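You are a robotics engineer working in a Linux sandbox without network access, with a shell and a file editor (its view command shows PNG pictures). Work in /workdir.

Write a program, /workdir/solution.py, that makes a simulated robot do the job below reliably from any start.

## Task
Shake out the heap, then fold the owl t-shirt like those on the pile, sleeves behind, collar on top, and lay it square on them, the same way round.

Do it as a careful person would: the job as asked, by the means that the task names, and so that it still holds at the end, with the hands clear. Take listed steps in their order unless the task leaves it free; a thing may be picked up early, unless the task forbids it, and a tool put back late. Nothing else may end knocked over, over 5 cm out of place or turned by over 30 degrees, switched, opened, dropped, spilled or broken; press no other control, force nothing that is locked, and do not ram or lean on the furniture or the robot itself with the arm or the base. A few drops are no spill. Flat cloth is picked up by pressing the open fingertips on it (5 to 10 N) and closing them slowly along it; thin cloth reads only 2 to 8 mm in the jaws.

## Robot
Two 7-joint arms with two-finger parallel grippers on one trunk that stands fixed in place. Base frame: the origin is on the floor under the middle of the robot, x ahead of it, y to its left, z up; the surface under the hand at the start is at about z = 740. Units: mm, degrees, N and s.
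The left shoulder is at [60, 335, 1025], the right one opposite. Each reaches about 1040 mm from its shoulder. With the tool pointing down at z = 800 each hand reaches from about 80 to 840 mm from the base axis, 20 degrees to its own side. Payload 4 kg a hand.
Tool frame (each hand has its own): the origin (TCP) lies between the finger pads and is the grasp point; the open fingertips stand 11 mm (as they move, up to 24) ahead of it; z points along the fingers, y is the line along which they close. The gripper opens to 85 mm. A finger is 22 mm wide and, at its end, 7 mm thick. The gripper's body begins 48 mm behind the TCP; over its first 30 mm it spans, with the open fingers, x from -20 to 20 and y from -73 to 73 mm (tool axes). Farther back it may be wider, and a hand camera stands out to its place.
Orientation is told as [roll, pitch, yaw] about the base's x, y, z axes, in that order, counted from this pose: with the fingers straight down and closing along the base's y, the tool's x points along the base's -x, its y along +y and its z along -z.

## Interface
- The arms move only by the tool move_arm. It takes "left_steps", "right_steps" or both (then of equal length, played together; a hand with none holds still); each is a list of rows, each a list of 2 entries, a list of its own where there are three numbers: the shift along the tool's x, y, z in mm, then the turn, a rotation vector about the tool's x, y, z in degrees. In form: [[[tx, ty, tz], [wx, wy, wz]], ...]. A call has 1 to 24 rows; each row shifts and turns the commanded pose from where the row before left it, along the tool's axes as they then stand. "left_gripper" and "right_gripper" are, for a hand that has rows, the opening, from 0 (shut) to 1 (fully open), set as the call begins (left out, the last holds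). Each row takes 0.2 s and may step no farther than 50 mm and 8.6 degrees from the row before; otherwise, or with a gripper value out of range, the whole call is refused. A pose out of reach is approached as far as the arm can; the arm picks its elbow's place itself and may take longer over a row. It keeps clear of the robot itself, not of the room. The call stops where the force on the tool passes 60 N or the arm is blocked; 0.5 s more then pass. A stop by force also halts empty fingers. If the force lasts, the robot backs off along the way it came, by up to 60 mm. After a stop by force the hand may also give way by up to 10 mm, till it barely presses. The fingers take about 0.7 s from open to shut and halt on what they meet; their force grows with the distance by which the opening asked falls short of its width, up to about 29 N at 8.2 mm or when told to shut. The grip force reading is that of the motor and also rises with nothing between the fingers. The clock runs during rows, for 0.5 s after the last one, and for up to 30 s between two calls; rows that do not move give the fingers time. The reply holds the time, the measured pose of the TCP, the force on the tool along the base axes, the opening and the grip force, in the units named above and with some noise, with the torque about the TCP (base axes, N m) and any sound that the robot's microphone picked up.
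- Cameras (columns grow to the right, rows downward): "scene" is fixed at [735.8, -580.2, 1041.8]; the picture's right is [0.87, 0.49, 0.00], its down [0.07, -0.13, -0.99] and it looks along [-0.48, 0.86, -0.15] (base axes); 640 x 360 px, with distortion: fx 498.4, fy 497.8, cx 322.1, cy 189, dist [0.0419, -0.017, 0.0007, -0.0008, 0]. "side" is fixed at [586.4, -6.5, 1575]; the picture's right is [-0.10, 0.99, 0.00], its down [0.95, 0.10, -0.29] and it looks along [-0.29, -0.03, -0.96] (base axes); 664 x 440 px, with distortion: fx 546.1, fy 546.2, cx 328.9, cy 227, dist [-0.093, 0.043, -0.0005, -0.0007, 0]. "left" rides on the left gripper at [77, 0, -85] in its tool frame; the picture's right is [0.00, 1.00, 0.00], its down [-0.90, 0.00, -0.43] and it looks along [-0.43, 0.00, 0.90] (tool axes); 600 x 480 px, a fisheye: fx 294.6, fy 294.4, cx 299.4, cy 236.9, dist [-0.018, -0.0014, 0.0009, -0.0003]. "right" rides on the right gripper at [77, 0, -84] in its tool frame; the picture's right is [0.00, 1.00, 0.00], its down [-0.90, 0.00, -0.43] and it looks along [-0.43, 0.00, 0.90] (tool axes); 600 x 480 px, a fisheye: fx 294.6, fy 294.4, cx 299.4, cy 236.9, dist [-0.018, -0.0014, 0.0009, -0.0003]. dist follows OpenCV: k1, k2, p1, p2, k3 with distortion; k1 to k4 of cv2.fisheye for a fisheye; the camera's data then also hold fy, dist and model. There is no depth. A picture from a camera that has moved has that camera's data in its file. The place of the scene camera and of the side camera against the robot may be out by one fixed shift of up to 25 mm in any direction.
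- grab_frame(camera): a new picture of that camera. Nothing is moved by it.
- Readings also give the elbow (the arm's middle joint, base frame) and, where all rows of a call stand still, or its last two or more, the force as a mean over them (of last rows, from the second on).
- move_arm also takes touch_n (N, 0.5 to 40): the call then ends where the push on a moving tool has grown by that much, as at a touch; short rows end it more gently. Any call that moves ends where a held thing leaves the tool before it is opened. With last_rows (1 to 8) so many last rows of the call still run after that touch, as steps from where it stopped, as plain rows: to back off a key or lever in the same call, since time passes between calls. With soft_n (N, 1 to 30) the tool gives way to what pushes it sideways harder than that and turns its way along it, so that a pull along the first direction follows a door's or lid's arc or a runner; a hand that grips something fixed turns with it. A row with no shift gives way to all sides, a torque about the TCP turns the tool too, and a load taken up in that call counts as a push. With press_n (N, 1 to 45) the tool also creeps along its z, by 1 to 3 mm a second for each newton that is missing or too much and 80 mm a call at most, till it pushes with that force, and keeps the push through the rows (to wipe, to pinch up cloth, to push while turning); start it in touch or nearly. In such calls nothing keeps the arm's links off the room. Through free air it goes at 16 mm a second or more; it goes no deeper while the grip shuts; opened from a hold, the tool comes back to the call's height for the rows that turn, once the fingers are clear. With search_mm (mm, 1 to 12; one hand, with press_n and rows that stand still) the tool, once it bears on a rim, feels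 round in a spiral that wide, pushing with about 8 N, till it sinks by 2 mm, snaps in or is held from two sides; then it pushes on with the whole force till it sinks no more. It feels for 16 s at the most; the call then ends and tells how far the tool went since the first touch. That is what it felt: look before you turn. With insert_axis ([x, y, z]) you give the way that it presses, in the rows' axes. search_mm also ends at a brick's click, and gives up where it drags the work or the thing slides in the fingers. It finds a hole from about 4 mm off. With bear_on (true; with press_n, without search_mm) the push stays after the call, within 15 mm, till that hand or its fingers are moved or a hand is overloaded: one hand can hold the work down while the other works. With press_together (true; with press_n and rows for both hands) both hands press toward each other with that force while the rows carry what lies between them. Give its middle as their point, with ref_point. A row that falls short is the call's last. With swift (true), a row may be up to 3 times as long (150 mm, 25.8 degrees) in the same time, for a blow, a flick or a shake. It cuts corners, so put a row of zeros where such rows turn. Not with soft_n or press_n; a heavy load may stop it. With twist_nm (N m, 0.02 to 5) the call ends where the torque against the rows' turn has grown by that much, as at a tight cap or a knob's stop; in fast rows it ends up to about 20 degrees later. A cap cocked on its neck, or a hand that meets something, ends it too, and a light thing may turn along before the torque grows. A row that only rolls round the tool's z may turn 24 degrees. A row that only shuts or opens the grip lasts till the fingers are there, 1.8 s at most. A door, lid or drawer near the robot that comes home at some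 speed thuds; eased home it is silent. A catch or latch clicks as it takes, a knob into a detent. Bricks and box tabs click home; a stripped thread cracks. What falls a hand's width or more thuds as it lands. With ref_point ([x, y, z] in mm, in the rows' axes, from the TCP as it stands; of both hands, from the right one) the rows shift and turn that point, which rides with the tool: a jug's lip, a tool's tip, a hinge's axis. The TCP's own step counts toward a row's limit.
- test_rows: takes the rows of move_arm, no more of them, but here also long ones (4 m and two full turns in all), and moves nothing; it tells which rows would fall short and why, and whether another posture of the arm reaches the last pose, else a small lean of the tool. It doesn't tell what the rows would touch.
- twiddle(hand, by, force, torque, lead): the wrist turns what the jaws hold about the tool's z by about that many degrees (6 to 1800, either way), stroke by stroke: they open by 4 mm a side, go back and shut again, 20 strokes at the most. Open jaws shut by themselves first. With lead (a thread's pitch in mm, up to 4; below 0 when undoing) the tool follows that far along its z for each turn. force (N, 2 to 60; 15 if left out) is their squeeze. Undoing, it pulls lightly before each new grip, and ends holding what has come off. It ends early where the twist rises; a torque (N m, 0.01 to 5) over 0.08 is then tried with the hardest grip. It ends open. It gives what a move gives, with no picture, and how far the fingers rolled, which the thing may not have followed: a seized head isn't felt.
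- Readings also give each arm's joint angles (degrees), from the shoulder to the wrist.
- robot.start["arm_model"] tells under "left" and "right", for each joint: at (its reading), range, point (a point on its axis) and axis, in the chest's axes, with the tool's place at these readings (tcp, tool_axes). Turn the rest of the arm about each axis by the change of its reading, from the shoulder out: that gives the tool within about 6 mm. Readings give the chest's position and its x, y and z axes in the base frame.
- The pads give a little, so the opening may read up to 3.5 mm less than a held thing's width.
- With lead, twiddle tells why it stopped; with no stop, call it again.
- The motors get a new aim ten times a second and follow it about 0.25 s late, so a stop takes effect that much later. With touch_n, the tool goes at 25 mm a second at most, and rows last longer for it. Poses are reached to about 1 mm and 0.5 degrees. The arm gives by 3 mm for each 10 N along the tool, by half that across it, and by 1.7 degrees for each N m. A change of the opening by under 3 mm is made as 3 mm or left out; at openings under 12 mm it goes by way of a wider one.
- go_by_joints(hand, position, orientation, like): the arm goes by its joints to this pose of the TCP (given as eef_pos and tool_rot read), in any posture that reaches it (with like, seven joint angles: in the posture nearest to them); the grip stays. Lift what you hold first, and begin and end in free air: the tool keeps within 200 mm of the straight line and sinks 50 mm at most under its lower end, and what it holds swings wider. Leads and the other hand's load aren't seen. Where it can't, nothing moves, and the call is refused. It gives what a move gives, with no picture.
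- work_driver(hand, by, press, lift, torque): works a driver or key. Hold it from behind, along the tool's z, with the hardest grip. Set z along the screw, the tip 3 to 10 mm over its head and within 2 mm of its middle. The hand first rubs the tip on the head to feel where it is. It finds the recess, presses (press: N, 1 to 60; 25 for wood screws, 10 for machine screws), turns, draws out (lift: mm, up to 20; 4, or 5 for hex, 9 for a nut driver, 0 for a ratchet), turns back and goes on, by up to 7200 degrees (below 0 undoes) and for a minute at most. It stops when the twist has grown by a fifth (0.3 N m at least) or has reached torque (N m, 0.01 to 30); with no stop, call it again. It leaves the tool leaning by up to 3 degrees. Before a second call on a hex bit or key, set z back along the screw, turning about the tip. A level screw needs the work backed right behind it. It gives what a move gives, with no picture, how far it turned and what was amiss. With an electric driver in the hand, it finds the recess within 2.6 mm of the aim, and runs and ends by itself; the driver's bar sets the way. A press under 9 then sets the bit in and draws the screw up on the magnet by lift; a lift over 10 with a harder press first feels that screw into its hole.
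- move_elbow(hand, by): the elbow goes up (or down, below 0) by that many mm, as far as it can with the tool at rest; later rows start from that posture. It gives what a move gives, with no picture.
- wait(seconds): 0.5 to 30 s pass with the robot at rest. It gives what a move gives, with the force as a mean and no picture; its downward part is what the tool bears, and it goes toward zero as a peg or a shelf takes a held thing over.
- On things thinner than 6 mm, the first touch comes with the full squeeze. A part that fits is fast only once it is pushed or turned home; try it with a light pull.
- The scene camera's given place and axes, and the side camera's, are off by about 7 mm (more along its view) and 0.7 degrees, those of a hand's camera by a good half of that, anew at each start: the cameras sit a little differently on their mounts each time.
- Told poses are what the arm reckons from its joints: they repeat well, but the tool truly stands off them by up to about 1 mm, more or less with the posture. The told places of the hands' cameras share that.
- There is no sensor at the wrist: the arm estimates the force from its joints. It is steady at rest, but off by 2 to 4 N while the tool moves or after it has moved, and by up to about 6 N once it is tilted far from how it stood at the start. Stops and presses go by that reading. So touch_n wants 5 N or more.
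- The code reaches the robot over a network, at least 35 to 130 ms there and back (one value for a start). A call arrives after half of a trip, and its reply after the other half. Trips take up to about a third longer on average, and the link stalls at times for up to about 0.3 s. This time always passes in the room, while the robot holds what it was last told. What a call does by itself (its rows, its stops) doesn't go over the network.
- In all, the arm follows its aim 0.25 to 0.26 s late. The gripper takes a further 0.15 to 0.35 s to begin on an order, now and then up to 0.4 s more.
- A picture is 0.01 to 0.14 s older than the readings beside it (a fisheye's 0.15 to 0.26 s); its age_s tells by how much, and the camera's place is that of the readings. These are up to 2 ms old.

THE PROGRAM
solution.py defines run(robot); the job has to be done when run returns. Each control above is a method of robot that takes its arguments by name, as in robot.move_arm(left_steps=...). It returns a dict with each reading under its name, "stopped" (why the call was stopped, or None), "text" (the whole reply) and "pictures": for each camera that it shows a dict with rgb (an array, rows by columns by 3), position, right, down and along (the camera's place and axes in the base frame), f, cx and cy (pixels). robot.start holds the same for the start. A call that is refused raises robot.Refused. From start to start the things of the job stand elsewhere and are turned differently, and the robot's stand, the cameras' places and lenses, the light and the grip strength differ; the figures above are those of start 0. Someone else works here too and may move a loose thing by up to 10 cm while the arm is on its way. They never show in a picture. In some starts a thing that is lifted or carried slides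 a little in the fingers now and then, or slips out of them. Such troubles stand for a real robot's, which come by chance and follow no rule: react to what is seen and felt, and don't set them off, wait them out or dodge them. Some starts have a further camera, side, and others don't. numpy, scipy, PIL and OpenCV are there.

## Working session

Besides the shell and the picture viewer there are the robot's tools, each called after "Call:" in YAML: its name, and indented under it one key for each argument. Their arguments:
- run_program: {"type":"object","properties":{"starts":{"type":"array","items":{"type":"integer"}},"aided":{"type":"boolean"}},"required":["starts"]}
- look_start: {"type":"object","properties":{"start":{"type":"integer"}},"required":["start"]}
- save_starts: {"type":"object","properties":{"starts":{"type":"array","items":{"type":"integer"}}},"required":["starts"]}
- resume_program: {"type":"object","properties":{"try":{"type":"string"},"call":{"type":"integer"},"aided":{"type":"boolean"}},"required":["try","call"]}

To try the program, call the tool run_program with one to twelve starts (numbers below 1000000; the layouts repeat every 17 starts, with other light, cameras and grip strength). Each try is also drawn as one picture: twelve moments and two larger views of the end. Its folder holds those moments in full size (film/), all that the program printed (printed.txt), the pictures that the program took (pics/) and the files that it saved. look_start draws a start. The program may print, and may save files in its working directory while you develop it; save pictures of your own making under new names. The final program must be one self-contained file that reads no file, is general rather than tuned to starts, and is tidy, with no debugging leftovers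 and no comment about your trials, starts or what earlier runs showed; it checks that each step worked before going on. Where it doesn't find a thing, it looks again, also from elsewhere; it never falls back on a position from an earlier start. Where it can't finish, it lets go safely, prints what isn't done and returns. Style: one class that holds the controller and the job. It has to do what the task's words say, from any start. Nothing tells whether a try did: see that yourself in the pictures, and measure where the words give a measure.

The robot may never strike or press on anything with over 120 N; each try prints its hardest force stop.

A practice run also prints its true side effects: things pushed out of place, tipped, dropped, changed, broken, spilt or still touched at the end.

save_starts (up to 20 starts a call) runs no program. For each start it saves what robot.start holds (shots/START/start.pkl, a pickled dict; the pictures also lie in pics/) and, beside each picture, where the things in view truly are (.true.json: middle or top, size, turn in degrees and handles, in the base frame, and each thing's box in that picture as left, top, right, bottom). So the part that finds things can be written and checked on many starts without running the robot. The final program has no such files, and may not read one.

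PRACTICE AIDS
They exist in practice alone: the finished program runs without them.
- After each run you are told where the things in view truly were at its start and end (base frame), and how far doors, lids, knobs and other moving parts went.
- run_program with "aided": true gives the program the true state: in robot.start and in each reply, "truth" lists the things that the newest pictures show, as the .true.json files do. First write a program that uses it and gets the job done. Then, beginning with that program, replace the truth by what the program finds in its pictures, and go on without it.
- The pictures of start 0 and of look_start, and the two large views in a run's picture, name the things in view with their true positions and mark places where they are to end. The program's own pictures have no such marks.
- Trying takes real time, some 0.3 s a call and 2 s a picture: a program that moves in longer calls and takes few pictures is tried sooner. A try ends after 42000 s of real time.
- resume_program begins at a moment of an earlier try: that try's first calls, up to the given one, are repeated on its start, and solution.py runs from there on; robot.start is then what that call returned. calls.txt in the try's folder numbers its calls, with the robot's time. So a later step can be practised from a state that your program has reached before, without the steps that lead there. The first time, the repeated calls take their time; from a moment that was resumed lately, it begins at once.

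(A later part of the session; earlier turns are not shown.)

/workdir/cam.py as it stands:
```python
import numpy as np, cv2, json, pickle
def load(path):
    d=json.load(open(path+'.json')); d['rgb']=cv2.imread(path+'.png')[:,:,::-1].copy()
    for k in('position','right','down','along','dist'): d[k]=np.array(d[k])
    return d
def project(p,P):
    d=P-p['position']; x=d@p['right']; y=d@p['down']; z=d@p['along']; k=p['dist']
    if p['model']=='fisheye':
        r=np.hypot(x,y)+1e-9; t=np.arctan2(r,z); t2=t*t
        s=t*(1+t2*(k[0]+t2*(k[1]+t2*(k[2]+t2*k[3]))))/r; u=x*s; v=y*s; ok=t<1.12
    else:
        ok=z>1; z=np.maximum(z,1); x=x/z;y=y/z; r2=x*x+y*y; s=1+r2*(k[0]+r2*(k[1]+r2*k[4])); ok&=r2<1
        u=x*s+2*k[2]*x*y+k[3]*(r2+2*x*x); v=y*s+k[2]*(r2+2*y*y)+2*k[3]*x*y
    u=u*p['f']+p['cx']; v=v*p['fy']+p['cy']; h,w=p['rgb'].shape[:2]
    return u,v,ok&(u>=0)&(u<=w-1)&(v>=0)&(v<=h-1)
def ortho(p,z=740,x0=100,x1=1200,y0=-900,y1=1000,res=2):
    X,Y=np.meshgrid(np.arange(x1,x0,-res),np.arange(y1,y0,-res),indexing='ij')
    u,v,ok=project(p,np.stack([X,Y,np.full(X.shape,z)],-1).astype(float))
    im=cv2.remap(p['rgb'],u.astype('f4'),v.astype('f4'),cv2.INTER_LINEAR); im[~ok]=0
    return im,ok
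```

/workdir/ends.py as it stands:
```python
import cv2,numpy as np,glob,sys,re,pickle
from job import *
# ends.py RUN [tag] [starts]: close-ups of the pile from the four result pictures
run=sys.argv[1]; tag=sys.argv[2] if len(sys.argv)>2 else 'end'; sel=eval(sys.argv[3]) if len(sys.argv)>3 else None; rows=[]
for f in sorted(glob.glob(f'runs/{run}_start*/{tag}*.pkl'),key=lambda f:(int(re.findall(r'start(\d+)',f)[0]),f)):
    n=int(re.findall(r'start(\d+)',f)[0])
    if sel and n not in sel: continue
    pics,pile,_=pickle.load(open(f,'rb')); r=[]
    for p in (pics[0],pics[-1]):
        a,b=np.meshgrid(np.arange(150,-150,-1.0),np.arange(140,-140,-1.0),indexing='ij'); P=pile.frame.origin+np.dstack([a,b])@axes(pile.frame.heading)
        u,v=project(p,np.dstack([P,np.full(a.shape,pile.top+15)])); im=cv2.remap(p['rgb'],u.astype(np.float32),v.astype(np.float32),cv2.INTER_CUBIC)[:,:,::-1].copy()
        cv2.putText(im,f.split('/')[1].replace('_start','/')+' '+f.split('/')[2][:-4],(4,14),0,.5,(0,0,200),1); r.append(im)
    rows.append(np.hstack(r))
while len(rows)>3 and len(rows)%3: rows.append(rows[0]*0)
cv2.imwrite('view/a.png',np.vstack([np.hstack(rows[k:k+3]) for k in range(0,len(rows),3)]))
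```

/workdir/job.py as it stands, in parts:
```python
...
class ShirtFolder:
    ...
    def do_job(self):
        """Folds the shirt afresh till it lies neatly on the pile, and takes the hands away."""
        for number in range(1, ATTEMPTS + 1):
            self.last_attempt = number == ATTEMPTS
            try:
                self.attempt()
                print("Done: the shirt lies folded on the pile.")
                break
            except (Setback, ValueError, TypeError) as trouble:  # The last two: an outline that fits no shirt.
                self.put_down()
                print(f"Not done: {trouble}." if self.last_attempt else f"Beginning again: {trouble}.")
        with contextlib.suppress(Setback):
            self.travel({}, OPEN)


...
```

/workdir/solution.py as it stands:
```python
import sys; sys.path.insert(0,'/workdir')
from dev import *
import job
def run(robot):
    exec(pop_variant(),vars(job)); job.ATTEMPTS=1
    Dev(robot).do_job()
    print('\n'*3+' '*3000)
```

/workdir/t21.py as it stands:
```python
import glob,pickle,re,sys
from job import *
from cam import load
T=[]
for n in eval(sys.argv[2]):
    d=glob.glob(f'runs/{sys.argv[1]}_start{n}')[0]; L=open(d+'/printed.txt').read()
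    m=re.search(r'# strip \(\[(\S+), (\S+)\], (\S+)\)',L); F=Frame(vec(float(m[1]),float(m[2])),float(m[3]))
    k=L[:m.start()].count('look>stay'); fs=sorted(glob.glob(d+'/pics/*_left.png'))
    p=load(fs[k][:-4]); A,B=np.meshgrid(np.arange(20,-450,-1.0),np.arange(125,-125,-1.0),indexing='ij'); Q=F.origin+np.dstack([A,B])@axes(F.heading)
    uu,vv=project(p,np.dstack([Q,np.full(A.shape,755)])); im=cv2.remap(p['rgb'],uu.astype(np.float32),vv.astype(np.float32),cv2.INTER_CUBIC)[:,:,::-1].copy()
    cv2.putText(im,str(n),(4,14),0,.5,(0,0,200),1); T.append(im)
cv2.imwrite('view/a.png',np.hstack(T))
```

Call:
run_program:
  starts: [52,69,86,54,39,41,42,45,47,49,51,57]
  aided: true

```text
start 52: the program ran to its end; ended at 311 s after 168 calls; force stops 0; side effects: none; picture: runs/018_start52/film.png
truly, at the start (base frame, mm): owl t-shirt middle [620.0, -271.0, 772.0], its own corners (two of the hem, then the upper outer ends) [[699.0, -266.0, 741.0], [627.0, -275.0, 741.0], [570.0, -173.0, 741.0], [676.0, -348.0, 741.0]], the middle of its top edge [536.0, -249.0, 745.0], 20% lying open; folded t-shirt middle [564.0, -610.0, 777.0], turned -102.0 degrees; folded t-shirt middle [574.0, -612.0, 756.0], turned -105.0 degrees; pressing mat middle [570.0, -607.0, 743.0], turned -103.0 degrees
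truly, at the end (base frame, mm): owl t-shirt middle [544.0, -615.0, 801.0], its own corners (two of the hem, then the upper outer ends) [[608.0, -595.0, 797.0], [573.0, -681.0, 790.0], [589.0, -699.0, 788.0], [637.0, -539.0, 796.0]], the middle of its top edge [662.0, -687.0, 787.0], 31% lying open; folded t-shirt middle [564.0, -611.0, 777.0], turned -102.0 degrees; folded t-shirt middle [574.0, -612.0, 756.0], turned -105.0 degrees; pressing mat middle [570.0, -607.0, 743.0], turned -103.0 degrees

start 69: the program ran to its end; ended at 327 s after 165 calls; force stops 0; side effects: none; picture: runs/018_start69/film.png
truly, at the start (base frame, mm): owl t-shirt middle [620.0, -271.0, 772.0], its own corners (two of the hem, then the upper outer ends) [[699.0, -266.0, 741.0], [627.0, -275.0, 741.0], [570.0, -173.0, 741.0], [676.0, -348.0, 741.0]], the middle of its top edge [536.0, -249.0, 745.0], 20% lying open; folded t-shirt middle [564.0, -610.0, 777.0], turned -102.0 degrees; folded t-shirt middle [574.0, -612.0, 756.0], turned -105.0 degrees
truly, at the end (base frame, mm): owl t-shirt middle [572.0, -612.0, 797.0], its own corners (two of the hem, then the upper outer ends) [[630.0, -588.0, 795.0], [592.0, -663.0, 793.0], [603.0, -690.0, 794.0], [635.0, -525.0, 747.0]], the middle of its top edge [677.0, -661.0, 770.0], 34% lying open; folded t-shirt middle [564.0, -611.0, 777.0], turned -102.0 degrees; folded t-shirt middle [574.0, -612.0, 756.0], turned -105.0 degrees; pressing mat middle [570.0, -607.0, 743.0], turned -103.0 degrees

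start 86: the program ran to its end; ended at 312 s after 165 calls; force stops 0; side effects: none; picture: runs/018_start86/film.png
truly, at the start (base frame, mm): owl t-shirt middle [620.0, -271.0, 772.0], its own corners (two of the hem, then the upper outer ends) [[699.0, -266.0, 741.0], [627.0, -275.0, 741.0], [570.0, -173.0, 741.0], [676.0, -348.0, 741.0]], the middle of its top edge [536.0, -249.0, 745.0], 20% lying open; folded t-shirt middle [564.0, -610.0, 777.0], turned -102.0 degrees; folded t-shirt middle [574.0, -612.0, 756.0], turned -105.0 degrees
truly, at the end (base frame, mm): owl t-shirt middle [548.0, -613.0, 802.0], its own corners (two of the hem, then the upper outer ends) [[627.0, -589.0, 798.0], [597.0, -655.0, 798.0], [593.0, -690.0, 798.0], [617.0, -571.0, 806.0]], the middle of its top edge [652.0, -649.0, 789.0], 31% lying open; folded t-shirt middle [564.0, -610.0, 777.0], turned -102.0 degrees; folded t-shirt middle [574.0, -612.0, 756.0], turned -105.0 degrees; pressing mat middle [570.0, -607.0, 743.0], turned -103.0 degrees

start 54: the program ran to its end; ended at 259 s after 141 calls; force stops 0; side effects: none; picture: runs/018_start54/film.png
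truly, at the start (base frame, mm): owl t-shirt middle [615.0, -39.0, 772.0], its own corners (two of the hem, then the upper outer ends) [[694.0, -51.0, 741.0], [621.0, -44.0, 741.0], [586.0, 67.0, 741.0], [654.0, -126.0, 741.0]], the middle of its top edge [538.0, -1.0, 745.0], 20% lying open; folded t-shirt middle [604.0, -254.0, 777.0], turned -107.0 degrees; folded t-shirt middle [613.0, -253.0, 756.0], turned -110.0 degrees; pressing mat middle [610.0, -252.0, 743.0], turned -108.0 degrees
truly, at the end (base frame, mm): owl t-shirt middle [595.0, -253.0, 803.0], its own corners (two of the hem, then the upper outer ends) [[672.0, -232.0, 793.0], [653.0, -297.0, 796.0], [635.0, -320.0, 802.0], [622.0, -211.0, 799.0]], the middle of its top edge [700.0, -293.0, 792.0], 31% lying open; tree layer middle [676.0, -615.0, 799.0], turned -90.0 degrees; battery light bar middle [629.0, -615.0, 757.0], turned -90.0 degrees; scalloped mount middle [724.0, -615.0, 799.0], turned -90.0 degrees; grass layer middle [775.0, -615.0, 799.0], turned -90.0 degrees; folded t-shirt middle [603.0, -250.0, 777.0], turned -106.0 degrees

start 39: the program ran to its end; ended at 260 s after 139 calls; force stops 0; side effects: none; picture: runs/018_start39/film.png
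truly, at the start (base frame, mm): owl t-shirt middle [550.0, -50.0, 772.0], its own corners (two of the hem, then the upper outer ends) [[629.0, -49.0, 741.0], [556.0, -54.0, 741.0], [504.0, 51.0, 741.0], [602.0, -129.0, 741.0]], the middle of its top edge [467.0, -24.0, 745.0], 21% lying open; folded t-shirt middle [561.0, -474.0, 777.0], turned -71.0 degrees; folded t-shirt middle [570.0, -464.0, 756.0], turned -74.0 degrees; pressing mat middle [565.0, -468.0, 743.0], turned -73.0 degrees
truly, at the end (base frame, mm): owl t-shirt middle [545.0, -476.0, 803.0], its own corners (two of the hem, then the upper outer ends) [[604.0, -396.0, 792.0], [637.0, -493.0, 789.0], [623.0, -512.0, 808.0], [582.0, -469.0, 800.0]], the middle of its top edge [655.0, -449.0, 789.0], 30% lying open; folded t-shirt middle [561.0, -474.0, 777.0], turned -71.0 degrees; folded t-shirt middle [570.0, -464.0, 756.0], turned -74.0 degrees; pressing mat middle [565.0, -468.0, 743.0], turned -73.0 degrees; tree layer middle [676.0, -715.0, 799.0], turned -90.0 degrees; battery light bar middle [629.0, -715.0, 757.0], turned -90.0 degrees; scalloped mount middle [724.0, -715.0, 799.0], turned -90.0 degrees

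start 41: the program ran to its end; ended at 267 s after 144 calls; force stops 0; side effects: none; picture: runs/018_start41/film.png
truly, at the start (base frame, mm): owl t-shirt middle [523.0, 38.0, 772.0], its own corners (two of the hem, then the upper outer ends) [[598.0, 10.0, 741.0], [528.0, 32.0, 741.0], [518.0, 148.0, 741.0], [542.0, -55.0, 741.0]], the middle of its top edge [456.0, 93.0, 745.0], 20% lying open; folded t-shirt middle [547.0, -360.0, 777.0], turned -67.0 degrees; folded t-shirt middle [555.0, -353.0, 756.0], turned -70.0 degrees; pressing mat middle [550.0, -354.0, 743.0], turned -68.0 degrees
truly, at the end (base frame, mm): owl t-shirt middle [530.0, -366.0, 804.0], its own corners (two of the hem, then the upper outer ends) [[549.0, -345.0, 802.0], [559.0, -366.0, 796.0], [599.0, -399.0, 789.0], [565.0, -245.0, 786.0]], the middle of its top edge [675.0, -371.0, 795.0], 28% lying open; folded t-shirt middle [547.0, -360.0, 777.0], turned -67.0 degrees; tree layer middle [676.0, -615.0, 799.0], turned -90.0 degrees; battery light bar middle [629.0, -615.0, 757.0], turned -90.0 degrees; folded t-shirt middle [555.0, -353.0, 756.0], turned -70.0 degrees; pressing mat middle [550.0, -354.0, 743.0], turned -68.0 degrees; scalloped mount middle [724.0, -615.0, 799.0], turned -90.0 degrees; grass layer middle [775.0, -615.0, 799.0], turned -90.0 degrees

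start 42: the program ran to its end; ended at 261 s after 144 calls; force stops 0; side effects: none; picture: runs/018_start42/film.png
truly, at the start (base frame, mm): owl t-shirt middle [444.0, -59.0, 772.0], its own corners (two of the hem, then the upper outer ends) [[523.0, -53.0, 741.0], [451.0, -63.0, 741.0], [393.0, 39.0, 741.0], [500.0, -135.0, 741.0]], the middle of its top edge [360.0, -38.0, 745.0], 21% lying open; folded t-shirt middle [404.0, -343.0, 777.0], turned -80.0 degrees; folded t-shirt middle [415.0, -331.0, 756.0], turned -82.0 degrees; pressing mat middle [408.0, -337.0, 743.0], turned -81.0 degrees
truly, at the end (base frame, mm): owl t-shirt middle [394.0, -345.0, 802.0], its own corners (two of the hem, then the upper outer ends) [[456.0, -299.0, 791.0], [462.0, -361.0, 797.0], [445.0, -339.0, 805.0], [458.0, -328.0, 804.0]], the middle of its top edge [513.0, -347.0, 789.0], 31% lying open; tree layer middle [526.0, -665.0, 799.0], turned -90.0 degrees; scalloped mount middle [574.0, -665.0, 799.0], turned -90.0 degrees; battery light bar middle [479.0, -665.0, 757.0], turned -90.0 degrees; grass layer middle [625.0, -665.0, 799.0], turned -90.0 degrees; folded t-shirt middle [404.0, -343.0, 777.0], turned -80.0 degrees; sky layer middle [670.0, -665.0, 799.0], turned -90.0 degrees; folded t-shirt middle [415.0, -331.0, 756.0], turned -82.0 degrees; pressing mat middle [408.0, -338.0, 743.0], turned -81.0 degrees; light box case middle [550.0, -870.0, 802.0], turned -90.0 degrees

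start 45: the program ran to its end; ended at 255 s after 140 calls; force stops 0; side effects: none; picture: runs/018_start45/film.png
truly, at the start (base frame, mm): owl t-shirt middle [506.0, -124.0, 772.0], its own corners (two of the hem, then the upper outer ends) [[584.0, -112.0, 741.0], [513.0, -127.0, 741.0], [447.0, -31.0, 741.0], [568.0, -196.0, 741.0]], the middle of its top edge [420.0, -110.0, 745.0], 21% lying open; folded t-shirt middle [458.0, -437.0, 777.0], turned -94.0 degrees; folded t-shirt middle [468.0, -438.0, 756.0], turned -97.0 degrees; pressing mat middle [464.0, -433.0, 743.0], turned -95.0 degrees
truly, at the end (base frame, mm): owl t-shirt middle [453.0, -441.0, 804.0], its own corners (two of the hem, then the upper outer ends) [[520.0, -372.0, 798.0], [511.0, -473.0, 792.0], [516.0, -506.0, 788.0], [505.0, -384.0, 799.0]], the middle of its top edge [573.0, -468.0, 784.0], 27% lying open; folded t-shirt middle [458.0, -437.0, 777.0], turned -94.0 degrees; folded t-shirt middle [468.0, -438.0, 756.0], turned -97.0 degrees; tree layer middle [526.0, -715.0, 799.0], turned -90.0 degrees; pressing mat middle [464.0, -433.0, 743.0], turned -95.0 degrees; scalloped mount middle [574.0, -715.0, 799.0], turned -90.0 degrees; battery light bar middle [479.0, -715.0, 757.0], turned -90.0 degrees; grass layer middle [625.0, -715.0, 799.0], turned -90.0 degrees; sky layer middle [670.0, -715.0, 799.0], turned -90.0 degrees

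start 47: the program ran to its end; ended at 272 s after 140 calls; force stops 0; side effects: none; picture: runs/018_start47/film.png
truly, at the start (base frame, mm): owl t-shirt middle [518.0, -97.0, 772.0], its own corners (two of the hem, then the upper outer ends) [[596.0, -83.0, 741.0], [525.0, -100.0, 741.0], [456.0, -6.0, 741.0], [583.0, -167.0, 741.0]], the middle of its top edge [432.0, -86.0, 745.0], 21% lying open; folded t-shirt middle [506.0, -343.0, 777.0], turned -108.0 degrees; folded t-shirt middle [516.0, -341.0, 756.0], turned -110.0 degrees; pressing mat middle [512.0, -340.0, 743.0], turned -109.0 degrees
truly, at the end (base frame, mm): owl t-shirt middle [493.0, -333.0, 803.0], its own corners (two of the hem, then the upper outer ends) [[567.0, -334.0, 807.0], [548.0, -379.0, 796.0], [553.0, -379.0, 805.0], [547.0, -297.0, 806.0]], the middle of its top edge [601.0, -370.0, 789.0], 30% lying open; tree layer middle [576.0, -665.0, 799.0], turned -90.0 degrees; scalloped mount middle [624.0, -665.0, 799.0], turned -90.0 degrees; battery light bar middle [529.0, -665.0, 757.0], turned -90.0 degrees; folded t-shirt middle [506.0, -343.0, 777.0], turned -108.0 degrees; folded t-shirt middle [516.0, -341.0, 756.0], turned -110.0 degrees; grass layer middle [675.0, -665.0, 799.0], turned -90.0 degrees; pressing mat middle [512.0, -340.0, 743.0], turned -109.0 degrees; sky layer middle [720.0, -665.0, 799.0], turned -90.0 degrees

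start 49: the program ran to its end; ended at 256 s after 139 calls; force stops 0; side effects: none; picture: runs/018_start49/film.png
truly, at the start (base frame, mm): owl t-shirt middle [473.0, -165.0, 772.0], its own corners (two of the hem, then the upper outer ends) [[552.0, -175.0, 741.0], [479.0, -170.0, 741.0], [442.0, -59.0, 741.0], [514.0, -251.0, 741.0]], the middle of its top edge [395.0, -128.0, 745.0], 20% lying open; folded t-shirt middle [433.0, -478.0, 777.0], turned -105.0 degrees; folded t-shirt middle [442.0, -478.0, 756.0], turned -107.0 degrees; pressing mat middle [439.0, -475.0, 743.0], turned -106.0 degrees
truly, at the end (base frame, mm): owl t-shirt middle [421.0, -463.0, 803.0], its own corners (two of the hem, then the upper outer ends) [[505.0, -411.0, 794.0], [480.0, -513.0, 803.0], [458.0, -484.0, 808.0], [480.0, -425.0, 800.0]], the middle of its top edge [531.0, -493.0, 789.0], 30% lying open; folded t-shirt middle [433.0, -478.0, 777.0], turned -105.0 degrees; folded t-shirt middle [442.0, -478.0, 756.0], turned -107.0 degrees; pressing mat middle [439.0, -475.0, 743.0], turned -106.0 degrees; tree layer middle [526.0, -765.0, 799.0], turned -90.0 degrees; scalloped mount middle [574.0, -765.0, 799.0], turned -90.0 degrees; battery light bar middle [479.0, -765.0, 757.0], turned -90.0 degrees; grass layer middle [625.0, -765.0, 799.0], turned -90.0 degrees; sky layer middle [670.0, -765.0, 799.0], turned -90.0 degrees

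start 51: the program ran to its end; ended at 297 s after 152 calls; force stops 0; side effects: none; picture: runs/018_start51/film.png
truly, at the start (base frame, mm): owl t-shirt middle [508.0, -49.0, 772.0], its own corners (two of the hem, then the upper outer ends) [[584.0, -27.0, 741.0], [515.0, -51.0, 741.0], [438.0, 37.0, 741.0], [578.0, -112.0, 741.0]], the middle of its top edge [421.0, -45.0, 745.0], 21% lying open; folded t-shirt middle [520.0, -324.0, 777.0], turned -79.0 degrees; folded t-shirt middle [530.0, -312.0, 756.0], turned -81.0 degrees; pressing mat middle [524.0, -319.0, 743.0], turned -80.0 degrees
truly, at the end (base frame, mm): owl t-shirt middle [509.0, -323.0, 802.0], its own corners (two of the hem, then the upper outer ends) [[555.0, -258.0, 794.0], [578.0, -330.0, 791.0], [569.0, -352.0, 799.0], [537.0, -269.0, 805.0]], the middle of its top edge [634.0, -310.0, 787.0], 30% lying open; tree layer middle [626.0, -665.0, 799.0], turned -90.0 degrees; battery light bar middle [579.0, -665.0, 757.0], turned -90.0 degrees; folded t-shirt middle [520.0, -324.0, 777.0], turned -79.0 degrees; scalloped mount middle [674.0, -665.0, 799.0], turned -90.0 degrees; folded t-shirt middle [530.0, -312.0, 756.0], turned -81.0 degrees; pressing mat middle [524.0, -319.0, 743.0], turned -80.0 degrees; grass layer middle [725.0, -665.0, 799.0], turned -90.0 degrees; sky layer middle [770.0, -665.0, 799.0], turned -90.0 degrees

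start 57: the program ran to its end; ended at 293 s after 150 calls; force stops 0; side effects: none; picture: runs/018_start57/film.png
truly, at the start (base frame, mm): owl t-shirt middle [481.0, 535.0, 772.0], its own corners (two of the hem, then the upper outer ends) [[556.0, 510.0, 741.0], [486.0, 530.0, 741.0], [472.0, 646.0, 741.0], [503.0, 444.0, 741.0]], the middle of its top edge [411.0, 588.0, 745.0], 20% lying open; folded t-shirt middle [449.0, 108.0, 777.0], turned -85.0 degrees; folded t-shirt middle [461.0, 116.0, 756.0], turned -87.0 degrees; pressing mat middle [453.0, 113.0, 743.0], turned -86.0 degrees; battery light bar middle [529.0, -115.0, 757.0], turned -90.0 degrees; tree layer middle [576.0, -115.0, 799.0], turned -90.0 degrees; scalloped mount middle [623.0, -115.0, 799.0], turned -90.0 degrees; grass layer middle [674.0, -115.0, 799.0], turned -90.0 degrees; sky layer middle [720.0, -115.0, 799.0], turned -90.0 degrees
truly, at the end (base frame, mm): owl t-shirt middle [437.0, 112.0, 803.0], its own corners (two of the hem, then the upper outer ends) [[496.0, 188.0, 794.0], [448.0, 60.0, 802.0], [483.0, 62.0, 800.0], [484.0, 177.0, 799.0]], the middle of its top edge [569.0, 103.0, 780.0], 32% lying open; light box case middle [600.0, -320.0, 802.0], turned -90.0 degrees
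```

```bash
cd /workdir; for d in runs/018_start*; do echo "== ${d#*start} $(grep -h "VARIANT\|# strip\|END\|FLAW\|one:\|UNWIND" $d/printed.txt | sed 's/(\[[^)]*)//; s/box .* top/top/; s/  */ /g; s/\.0//g;s/ collar.*//;s/: the shirt lies folded on the pile//' | cut -c1-130 | tr '\n' ' ')"; done; python t21.py 018 "[39,41,42,45,47,49,51,52,54,57,69,86]"; python - <<'E'
import cv2,numpy as np,subprocess
a=cv2.imread('/workdir/view/a.png'); a=cv2.resize(a,None,fx=.56,fy=.56,interpolation=cv2.INTER_AREA)
subprocess.run('python ends.py 018',shell=True,cwd='/workdir'); b=cv2.imread('/workdir/view/a.png')
cv2.imwrite('/workdir/view/a.png',np.vstack([a[:,:b.shape[1]],b]))
E
```

```text
== 39 VARIANT LANDINGS=(15,20);SLEEVE=(90,28,(55,0)) 02:08:42  # strip [79, 86, 90, 90, 95] [-73, -85, -90, -90, -94] len 448  END hem [[68, 57], [66, -46]] cuffs [[47, -59], [22, -5]] neck [98, -10] 789 top 824  # END owl [-24.5, 3.2] 30.6 -0.7 [3, 18, 6, 12] [4, 3, 2, 2] Done. 
== 41 VARIANT LANDINGS=(16,22);SLEEVE=(0,18,(40,2)) 02:08:06  # FLAW the  # strip [88, 81, 67, 68, 67] [-70, -78, -70, -78, -58] len 419  END hem [[10, 11], [11, -12]] cuffs [[35, -58], [64, 97]] neck [116, -62] 795 top 833  # END owl [-4.8, -30.1] 41.9 -13.1 [16, 14, 7, 5] [13, 7, 2, 6] Not done: the shirt does not lie square on the pile. 
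== 42 VARIANT LANDINGS=(15,20);SLEEVE=(90,28,(55,0)) 02:08:05  # strip [71, 86, 98, 101, 110] [-71, -86, -96, -101, -108] len 431  END hem [[61, 33], [55, -29]] cuffs [[43, -5], [57, 4]] neck [108, -25] 789 top 825  # END owl [-11.2, -9.6] 33.9 -3.2 [5, 12, 0, 22] [8, 3, 2, 4] Not done: a part of the shirt sticks out. 
== 45 VARIANT LANDINGS=(16,22);SLEEVE=(0,18,(40,2)) 02:08:43  # strip [81, 81, 75, 74, 70] [-69, -80, -78, -74, -69] len 428  END hem [[58, 68], [55, -33]] cuffs [[62, -66], [43, 56]] neck [116, -24] 784 top 826  # END owl [-1.4, -10.7] 36 -3.4 [12, 6, -2, 2] [6, 3, 2, 2] Done. 
== 47 VARIANT LANDINGS=(15,20);SLEEVE=(90,28,(55,0)) 02:08:02  # strip [70, 83, 91, 96, 101] [-69, -80, -91, -96, -100] len 431  END hem [[58, 25], [53, -24]] cuffs [[58, -23], [28, 54]] neck [101, 0] 789 top 826  # END owl [-18.1, -2] 37.7 6.5 [1, 15, 6, 3] [8, 8, 2, 2] Done. 
== 49 VARIANT LANDINGS=(15,20);SLEEVE=(90,28,(55,0)) 02:08:33  # strip [74, 80, 88, 90, 91] [-60, -78, -89, -90, -91] len 432  END hem [[53, 82], [55, -23]] cuffs [[26, 0], [32, 62]] neck [99, 10] 789 top 826  # END owl [-21, 6.1] 38.3 5.8 [2, 17, 8, 6] [7, 9, 2, 3] Done. 
== 51 VARIANT pass 02:08:32  # strip [71, 80, 88, 91, 94] [-71, -81, -88, -91, -94] len 430  END hem [[49, 57], [56, -18]] cuffs [[43, -38], [29, 50]] neck [115, -10] 787 top 820  # END owl [-9.5, -6.6] 33.3 1.6 [5, 6, 4, 10] [3, 2, 2, 2] Done. 
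== 52 VARIANT LANDINGS=(16,22);SLEEVE=(0,18,(40,2)) 02:08:37  # FLAW the  # strip [61, 71, 65, 65, 64] [-79, -75, -65, -67, -54] len 441  END hem [[39, 23], [22, -68]] cuffs [[42, -83], [56, 84]] neck [111, -56] 787 top 835  # END owl [-16.7, -34.2] 32.9 -14.3 [12, 10, 20, 18] [13, 6, 2, 4] Not done: the shirt does not lie square on the pile. 
== 54 VARIANT pass 02:08:02  # strip [69, 82, 91, 90, 100] [-72, -83, -91, -93, -96] len 432  END hem [[61, 34], [60, -34]] cuffs [[49, -61], [8, 41]] neck [105, -18] 792 top 827  # END owl [-12.1, -5.9] 37.1 -1.4 [7, 3, 3, 23] [8, 1, 1, 2] Not done: a part of the shirt sticks out. 
== 57 VARIANT pass 02:08:05  # UNWIND right [36.1, 52.6, -80.3, 30.8, -124.4, -91.1, 107.8] [-27, 18.4, 1.6, 83.5, -0.7, 78, 1.7] None  # strip [73, 85, 92, 95, 100] [-75, -84, -93, -95, -101] len 432  END hem [[55, 73], [-6, -50]] cuffs [[29, -51], [42, 63]] neck [119, -19] 780 top 829  # END owl [-0.6, -1.6] 39 -2.8 [10, 10, 8, 19] [4, 2, 5, 3] Done. 
== 69 VARIANT LANDINGS=(16,22);SLEEVE=(0,18,(40,2)) 02:08:05  # UNWIND right [135.7, -26.4, 130.1, 60.5, 0, 101, -2.4] [-26.4, 18.4, 2.3, 83.4, -0.8, 78.2, 1.5] None  # strip [71, 83, 79, 81, 74] [-78, -81, -81, -75, -69] len 429  END hem [[56, 34], [34, -48]] cuffs [[51, -72], [48, 96]] neck [117, -28] 770 top 828  # END owl [9.5, -19.1] 42.1 -5 [14, 46, -2, 12] [7, 20, 3, 2] Not done: the shirt does not lie square on the pile. 
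== 86 VARIANT pass 02:08:37  # UNWIND right [136.8, -26, 130, 60.9, -0.3, 100.4, -4] [-26.5, 18.5, 2, 83.3, -0.7, 78.3, 1.5] None  # strip [71, 82, 90, 93, 97] [-67, -81, -90, -92, -97] len 429  END hem [[56, 34], [41, -37]] cuffs [[44, -72], [43, 49]] neck [93, -20] 789 top 826  # END owl [-24.4, -10.4] 39.7 -6.8 [-7, 10, 15, 27] [5, 4, 3, 8] Not done: a part of the shirt sticks out. 
```

View /workdir/view/a.png

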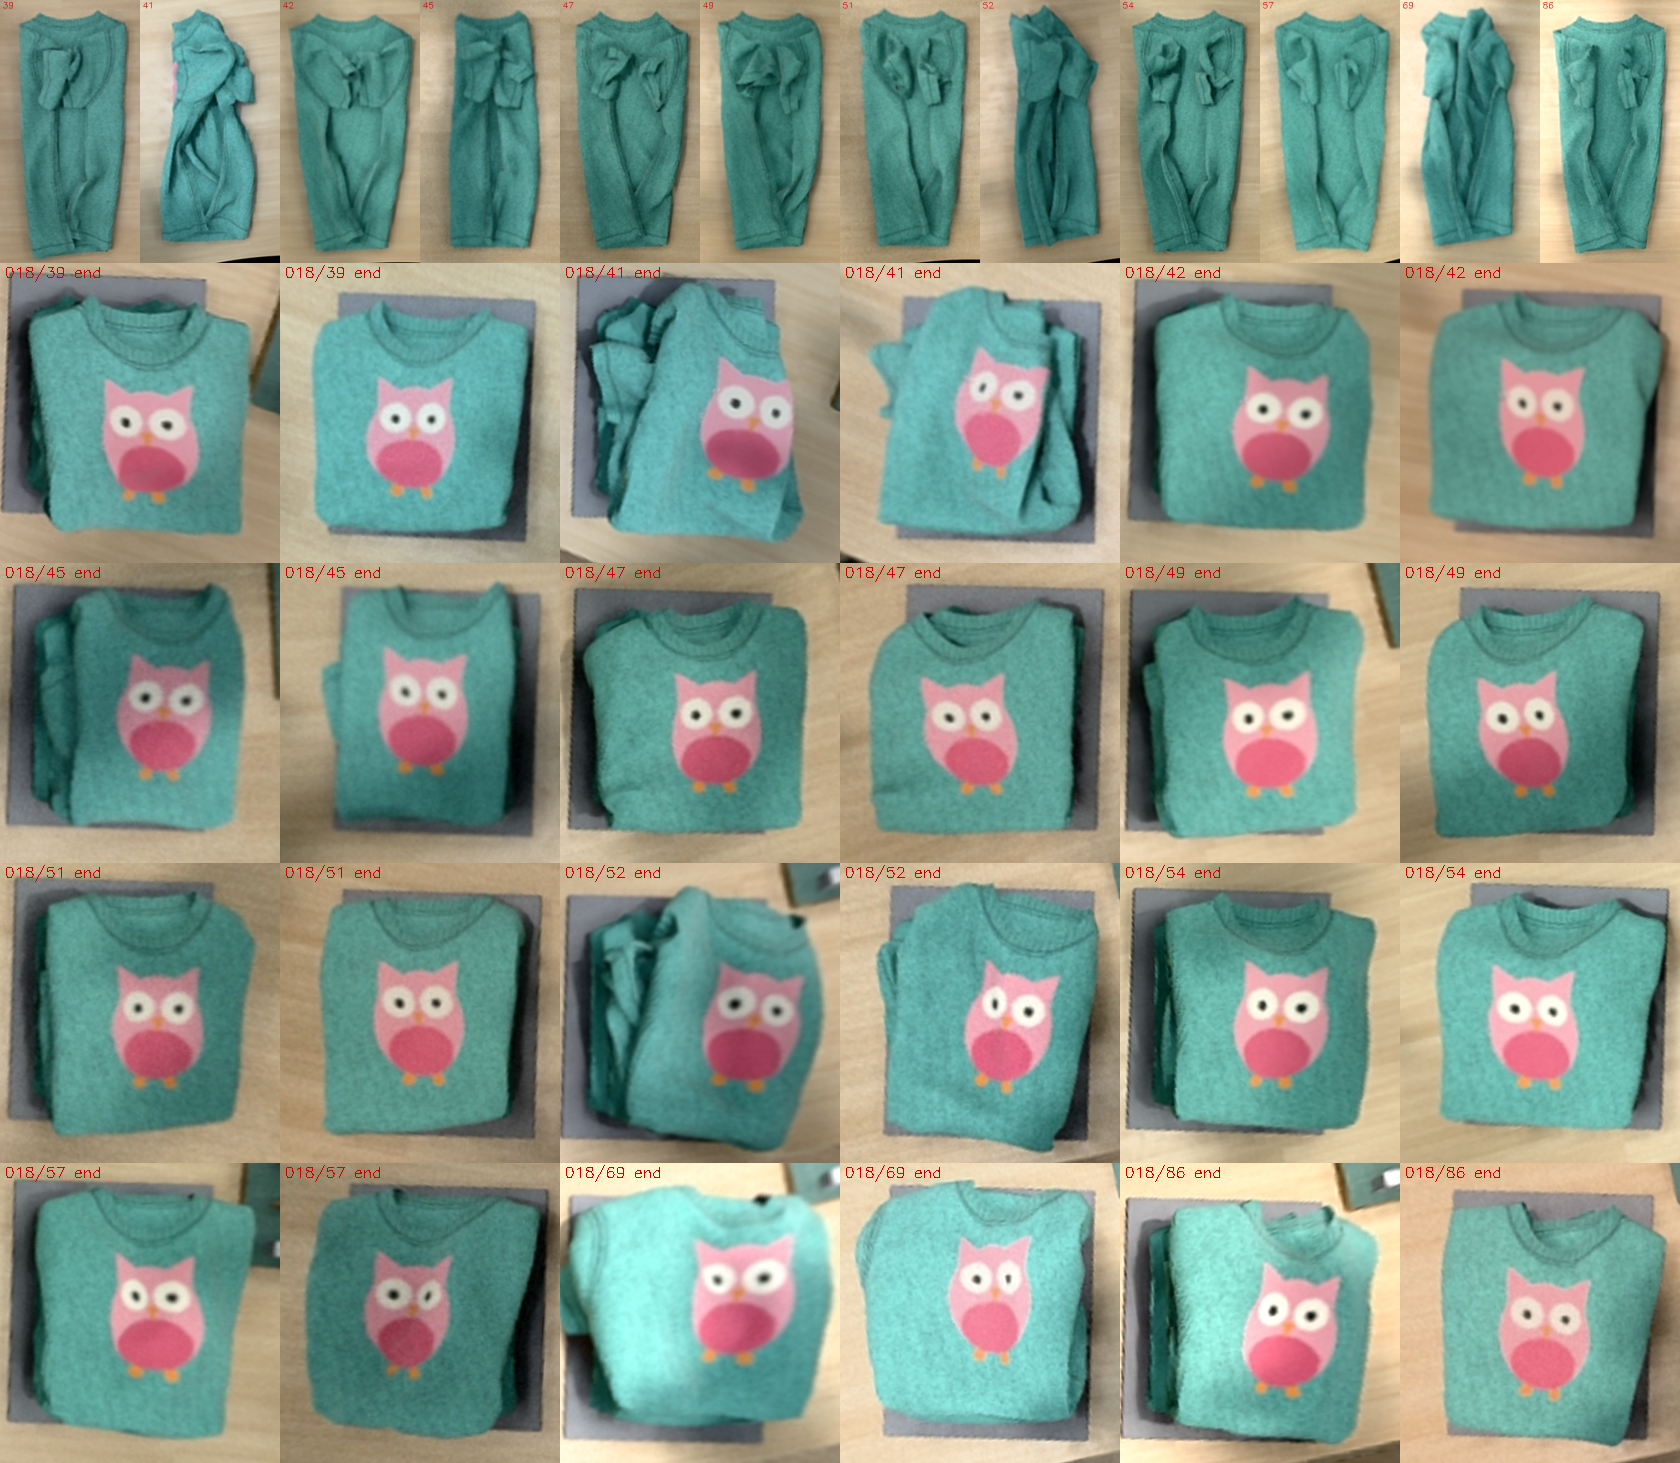

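```bash
cd /workdir && wc -l core.py arm.py see.py job.py dev.py solution.py && cat core.py
```

```text
  195 core.py
   73 arm.py
  177 see.py
  633 job.py
   83 dev.py
    7 solution.py
 1168 total
"""Shake out the owl t-shirt, fold it like those on the pile and lay it on them."""
import contextlib
import itertools

import cv2
import numpy as np
from scipy import ndimage
from scipy.optimize import least_squares
from scipy.spatial.transform import Rotation

HANDS = ("left", "right")
SHOULDER = {"left": np.array([60.0, 335.0, 1025.0]), "right": np.array([60.0, -335.0, 1025.0])}
UPPER_ARM, FOREARM, HAND = 421.0, 314.5, 310.0
TOOL_DOWN = np.diag([-1.0, 1.0, -1.0])
TABLE = 740.0
# Seen from above, the robot's own trunk reaches this far ahead.
TRUNK = 180.0

# The top view: a grid over the table, indexed [x, y].
CELL = 2.0
ORIGIN = np.array([100.0, -1000.0])
GRID = np.stack(np.meshgrid(np.arange(ORIGIN[0], 1250, CELL), np.arange(ORIGIN[1], 1100, CELL),
                            indexing="ij"), -1).astype(np.float32)


def vec(*values):
    return np.array(values, float)


def unit(degrees):
    return vec(np.cos(np.radians(degrees)), np.sin(np.radians(degrees)))


def bearing(v):
    return float(np.degrees(np.arctan2(v[1], v[0])))


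def length(v):
    return float(np.linalg.norm(v))


def wrap(angle, middle=0.0, period=360.0):
    return (angle - middle + period / 2) % period - period / 2 + middle


def axes(degrees):
    """Rows: the direction itself and the one to its left."""
    return np.array([unit(degrees), unit(degrees + 90)])


def tool_axes(pose):
    """A pose is [x, y, z, yaw, lean x, lean y]; the fingers point towards the lean."""
    lean, yaw = np.radians([[pose[5], -pose[4], 0.0], [0.0, 0.0, pose[3]]])
    return cv2.Rodrigues(lean)[0] @ cv2.Rodrigues(yaw)[0] @ TOOL_DOWN


def project(picture, points):
    """Column and row of points in a hand camera's fisheye picture."""
    d = points - picture["position"]
    x, y, z = d @ picture["right"], d @ picture["down"], d @ picture["along"]
    r = np.hypot(x, y) + 1e-9
    t = np.arctan2(r, z)
    k = picture["dist"]
    scale = t * np.polyval([k[3], k[2], k[1], k[0], 1.0], t * t) / r
    return x * scale * picture["f"] + picture["cx"], y * scale * picture["fy"] + picture["cy"]


def top_view(picture, z):
    """The picture laid on the level z, and how far each cell can be trusted (0: not seen)."""
    u, v = project(picture, np.dstack([GRID, np.full(GRID.shape[:2], z, np.float32)]))
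    rgb = cv2.remap(picture["rgb"], u.astype(np.float32), v.astype(np.float32), cv2.INTER_LINEAR)
    rows, columns = picture["rgb"].shape[:2]
    across, down = np.abs(u - picture["cx"]), v - picture["cy"]
    clear_of_fingers = np.maximum(28 - down, np.minimum(68 - across, 140 - down))
    margin = np.minimum.reduce([u, v, columns - 1 - u, rows - 1 - v, clear_of_fingers,
                                318 - np.hypot(across, down)])
    slant = np.linalg.norm(GRID - picture["position"][:2], axis=-1) / (picture["position"][2] - z)
    return rgb.astype(np.float32), np.clip(margin / 15, 0, 1) / (1 + slant ** 2) ** 1.5


def teal(rgb):
    r, g, b = np.moveaxis(rgb, -1, 0)
    return (g - r > 0.07 * (g + r) + 4) & (b > 0.65 * g) & (b < 1.3 * g)


def pink(rgb, depth=1.18):
    r, g, b = np.moveaxis(rgb, -1, 0)
    return (r > depth * g + 4) & (b > 0.95 * g) & (r > b)


def patches(mask, least):
    """Connected parts of a mask with their holes filled, the largest first (least: mm2)."""
    outlines, _ = cv2.findContours(mask.astype(np.uint8), cv2.RETR_EXTERNAL, cv2.CHAIN_APPROX_NONE)
    outlines = [o for o in outlines if cv2.contourArea(o) * CELL ** 2 >= least]
    outlines.sort(key=cv2.contourArea, reverse=True)
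    return [cv2.drawContours(np.zeros(mask.shape, np.uint8), [o], 0, 1, -1) > 0 for o in outlines]


def grow(mask, mm):
    size = 2 * int(round(abs(mm) / CELL)) + 1
    disc = cv2.getStructuringElement(cv2.MORPH_ELLIPSE, (size, size))
    return (cv2.dilate if mm > 0 else cv2.erode)(mask.astype(np.uint8), disc) > 0


def cloth(rgb):
    return grow(grow(ndimage.binary_fill_holes(grow(teal(rgb) | pink(rgb), 2)), -6), 4)


def outline(mask):
    """The mask's rim as points 3 mm apart, anticlockwise."""
    rim = max(cv2.findContours(mask.astype(np.uint8), cv2.RETR_EXTERNAL, cv2.CHAIN_APPROX_NONE)[0], key=len)
    rim = ndimage.gaussian_filter1d(rim[:, 0, ::-1] * CELL + ORIGIN, 1.0, axis=0, mode="wrap")
    if cv2.contourArea(rim.astype(np.float32), oriented=True) < 0:
        rim = rim[::-1]
    rim = np.vstack([rim, rim[:1]])
    way = np.concatenate([[0], np.cumsum(np.linalg.norm(np.diff(rim, axis=0), axis=1))])
    return np.stack([np.interp(np.arange(0, way[-1], 3.0), way, rim[:, i]) for i in (0, 1)], 1)


def owls(rgb):
    """Owl prints that lie open: their middles, and the bearings from belly to head."""
    found = []
    redness = rgb[..., 0] / (rgb[..., 1] + 1)
    labels, _ = ndimage.label(grow(grow(~teal(rgb), 2), -8))
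    sizes = np.bincount(labels.ravel()) * CELL ** 2
    for label in np.flatnonzero((sizes > 2500) & (sizes < 9000)):
        for patch in patches(grow(labels == label, 6), 5000):
            if 0.2 < pink(rgb[patch]).mean() and cv2.minEnclosingCircle(GRID[patch])[1] < 75:
                belly = patch & (redness >= np.percentile(redness[patch], 75))
                middle = GRID[patch].mean(0)
                found.append((middle, bearing(middle - GRID[belly].mean(0))))
    return found


def remount(picture, error):
    """The picture with its camera shifted (mm) and turned (degrees) along its own axes."""
    frame = np.array([picture["right"], picture["down"], picture["along"]])
    right, down, along = Rotation.from_rotvec(error[3:], degrees=True).as_matrix().T @ frame
    return dict(picture, position=picture["position"] + error[:3] @ frame, right=right, down=down, along=along)


def mount_errors(shots):
    """How each hand's camera sits on its mount: rays to the same feature have to meet."""
    sift, found = cv2.SIFT_create(2500, contrastThreshold=0.008), []
    for _, picture in shots:
        rgb, weight = top_view(picture, TABLE + 20)
        gray = cv2.cvtColor(rgb.astype(np.uint8), cv2.COLOR_RGB2GRAY)
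        keys, marks = sift.detectAndCompute(gray, grow(weight > 0.1, -8).astype(np.uint8))
        places = np.array([k.pt[::-1] for k in keys]).reshape(-1, 2) * CELL + ORIGIN
        rays = np.insert(places, 2, TABLE + 20, axis=1) - picture["position"]
        found.append((places, marks, rays @ np.array([picture[k] for k in ("right", "down", "along")]).T))
    pairs = []
    for i, j in itertools.combinations(range(len(shots)), 2):
        if min(len(found[i][0]), len(found[j][0])) > 1:
            good = [(m.queryIdx, m.trainIdx) for m, n in cv2.BFMatcher().knnMatch(found[i][1], found[j][1], 2)
                    if m.distance < 0.75 * n.distance
                    and length(found[i][0][m.queryIdx] - found[j][0][m.trainIdx]) < 60]
            if good:
                a, b = np.array(good).T
                pairs.append((i, j, found[i][2][a], found[j][2][b]))

    def misses(errors):
        cameras = [remount(picture, errors.reshape(2, 6)[HANDS.index(hand)]) for hand, picture in shots]
        frames = [np.array([c["right"], c["down"], c["along"]]) for c in cameras]
        out = []
        for i, j, a, b in pairs:
            base = cameras[j]["position"] - cameras[i]["position"]
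            a, b = a @ frames[i], b @ frames[j]
            normal = np.cross(base, a + b)
            out.append(np.sum((b - a) * normal, 1) / (np.linalg.norm(normal, axis=1) + 1e-9))
        return np.concatenate(out + [[]])

    spread, errors = np.tile([2.5, 2.5, 2.5, 0.25, 0.25, 0.25], 2), np.zeros(12)
    for slack in (12, 6, 3, 1.5, 1.5):
        weight = 0.5 / (1 + (misses(errors) / slack) ** 2)
        errors = least_squares(lambda e: np.concatenate([misses(e) * weight, e / spread]), errors).x
    return dict(zip(HANDS, errors.reshape(2, 6)))


def folded_box(mask, heading):
    """Middle, heading, length and width of a folded shirt whose collar points about this way."""
    rim = outline(mask)
    for _ in range(3):
        local = (rim - rim.mean(0)) @ axes(heading).T
        low, high = local.min(0), local.max(0)
        middle, half = (low + high) / 2, (high - low) / 2
        along, across = (local - middle).T
        sides = [(np.abs(along) < 0.6 * half[0]) & (sign * across > 0) for sign in (1, -1)]
        end = (np.abs(across) < 0.65 * half[1]) & (along < 0)
        slopes = [np.polyfit(along[s], across[s], 1)[0] for s in sides] + [-np.polyfit(across[end], along[end], 1)[0]]
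        heading += np.degrees(np.arctan(np.mean(slopes)))
    left, right = (np.median(across[s]) for s in sides)
    back, front = np.median(along[end]), along.max()
    centre = rim.mean(0) + (middle + vec(front + back, left + right) / 2) @ axes(heading)
    return centre, heading, front - back, left - right
```

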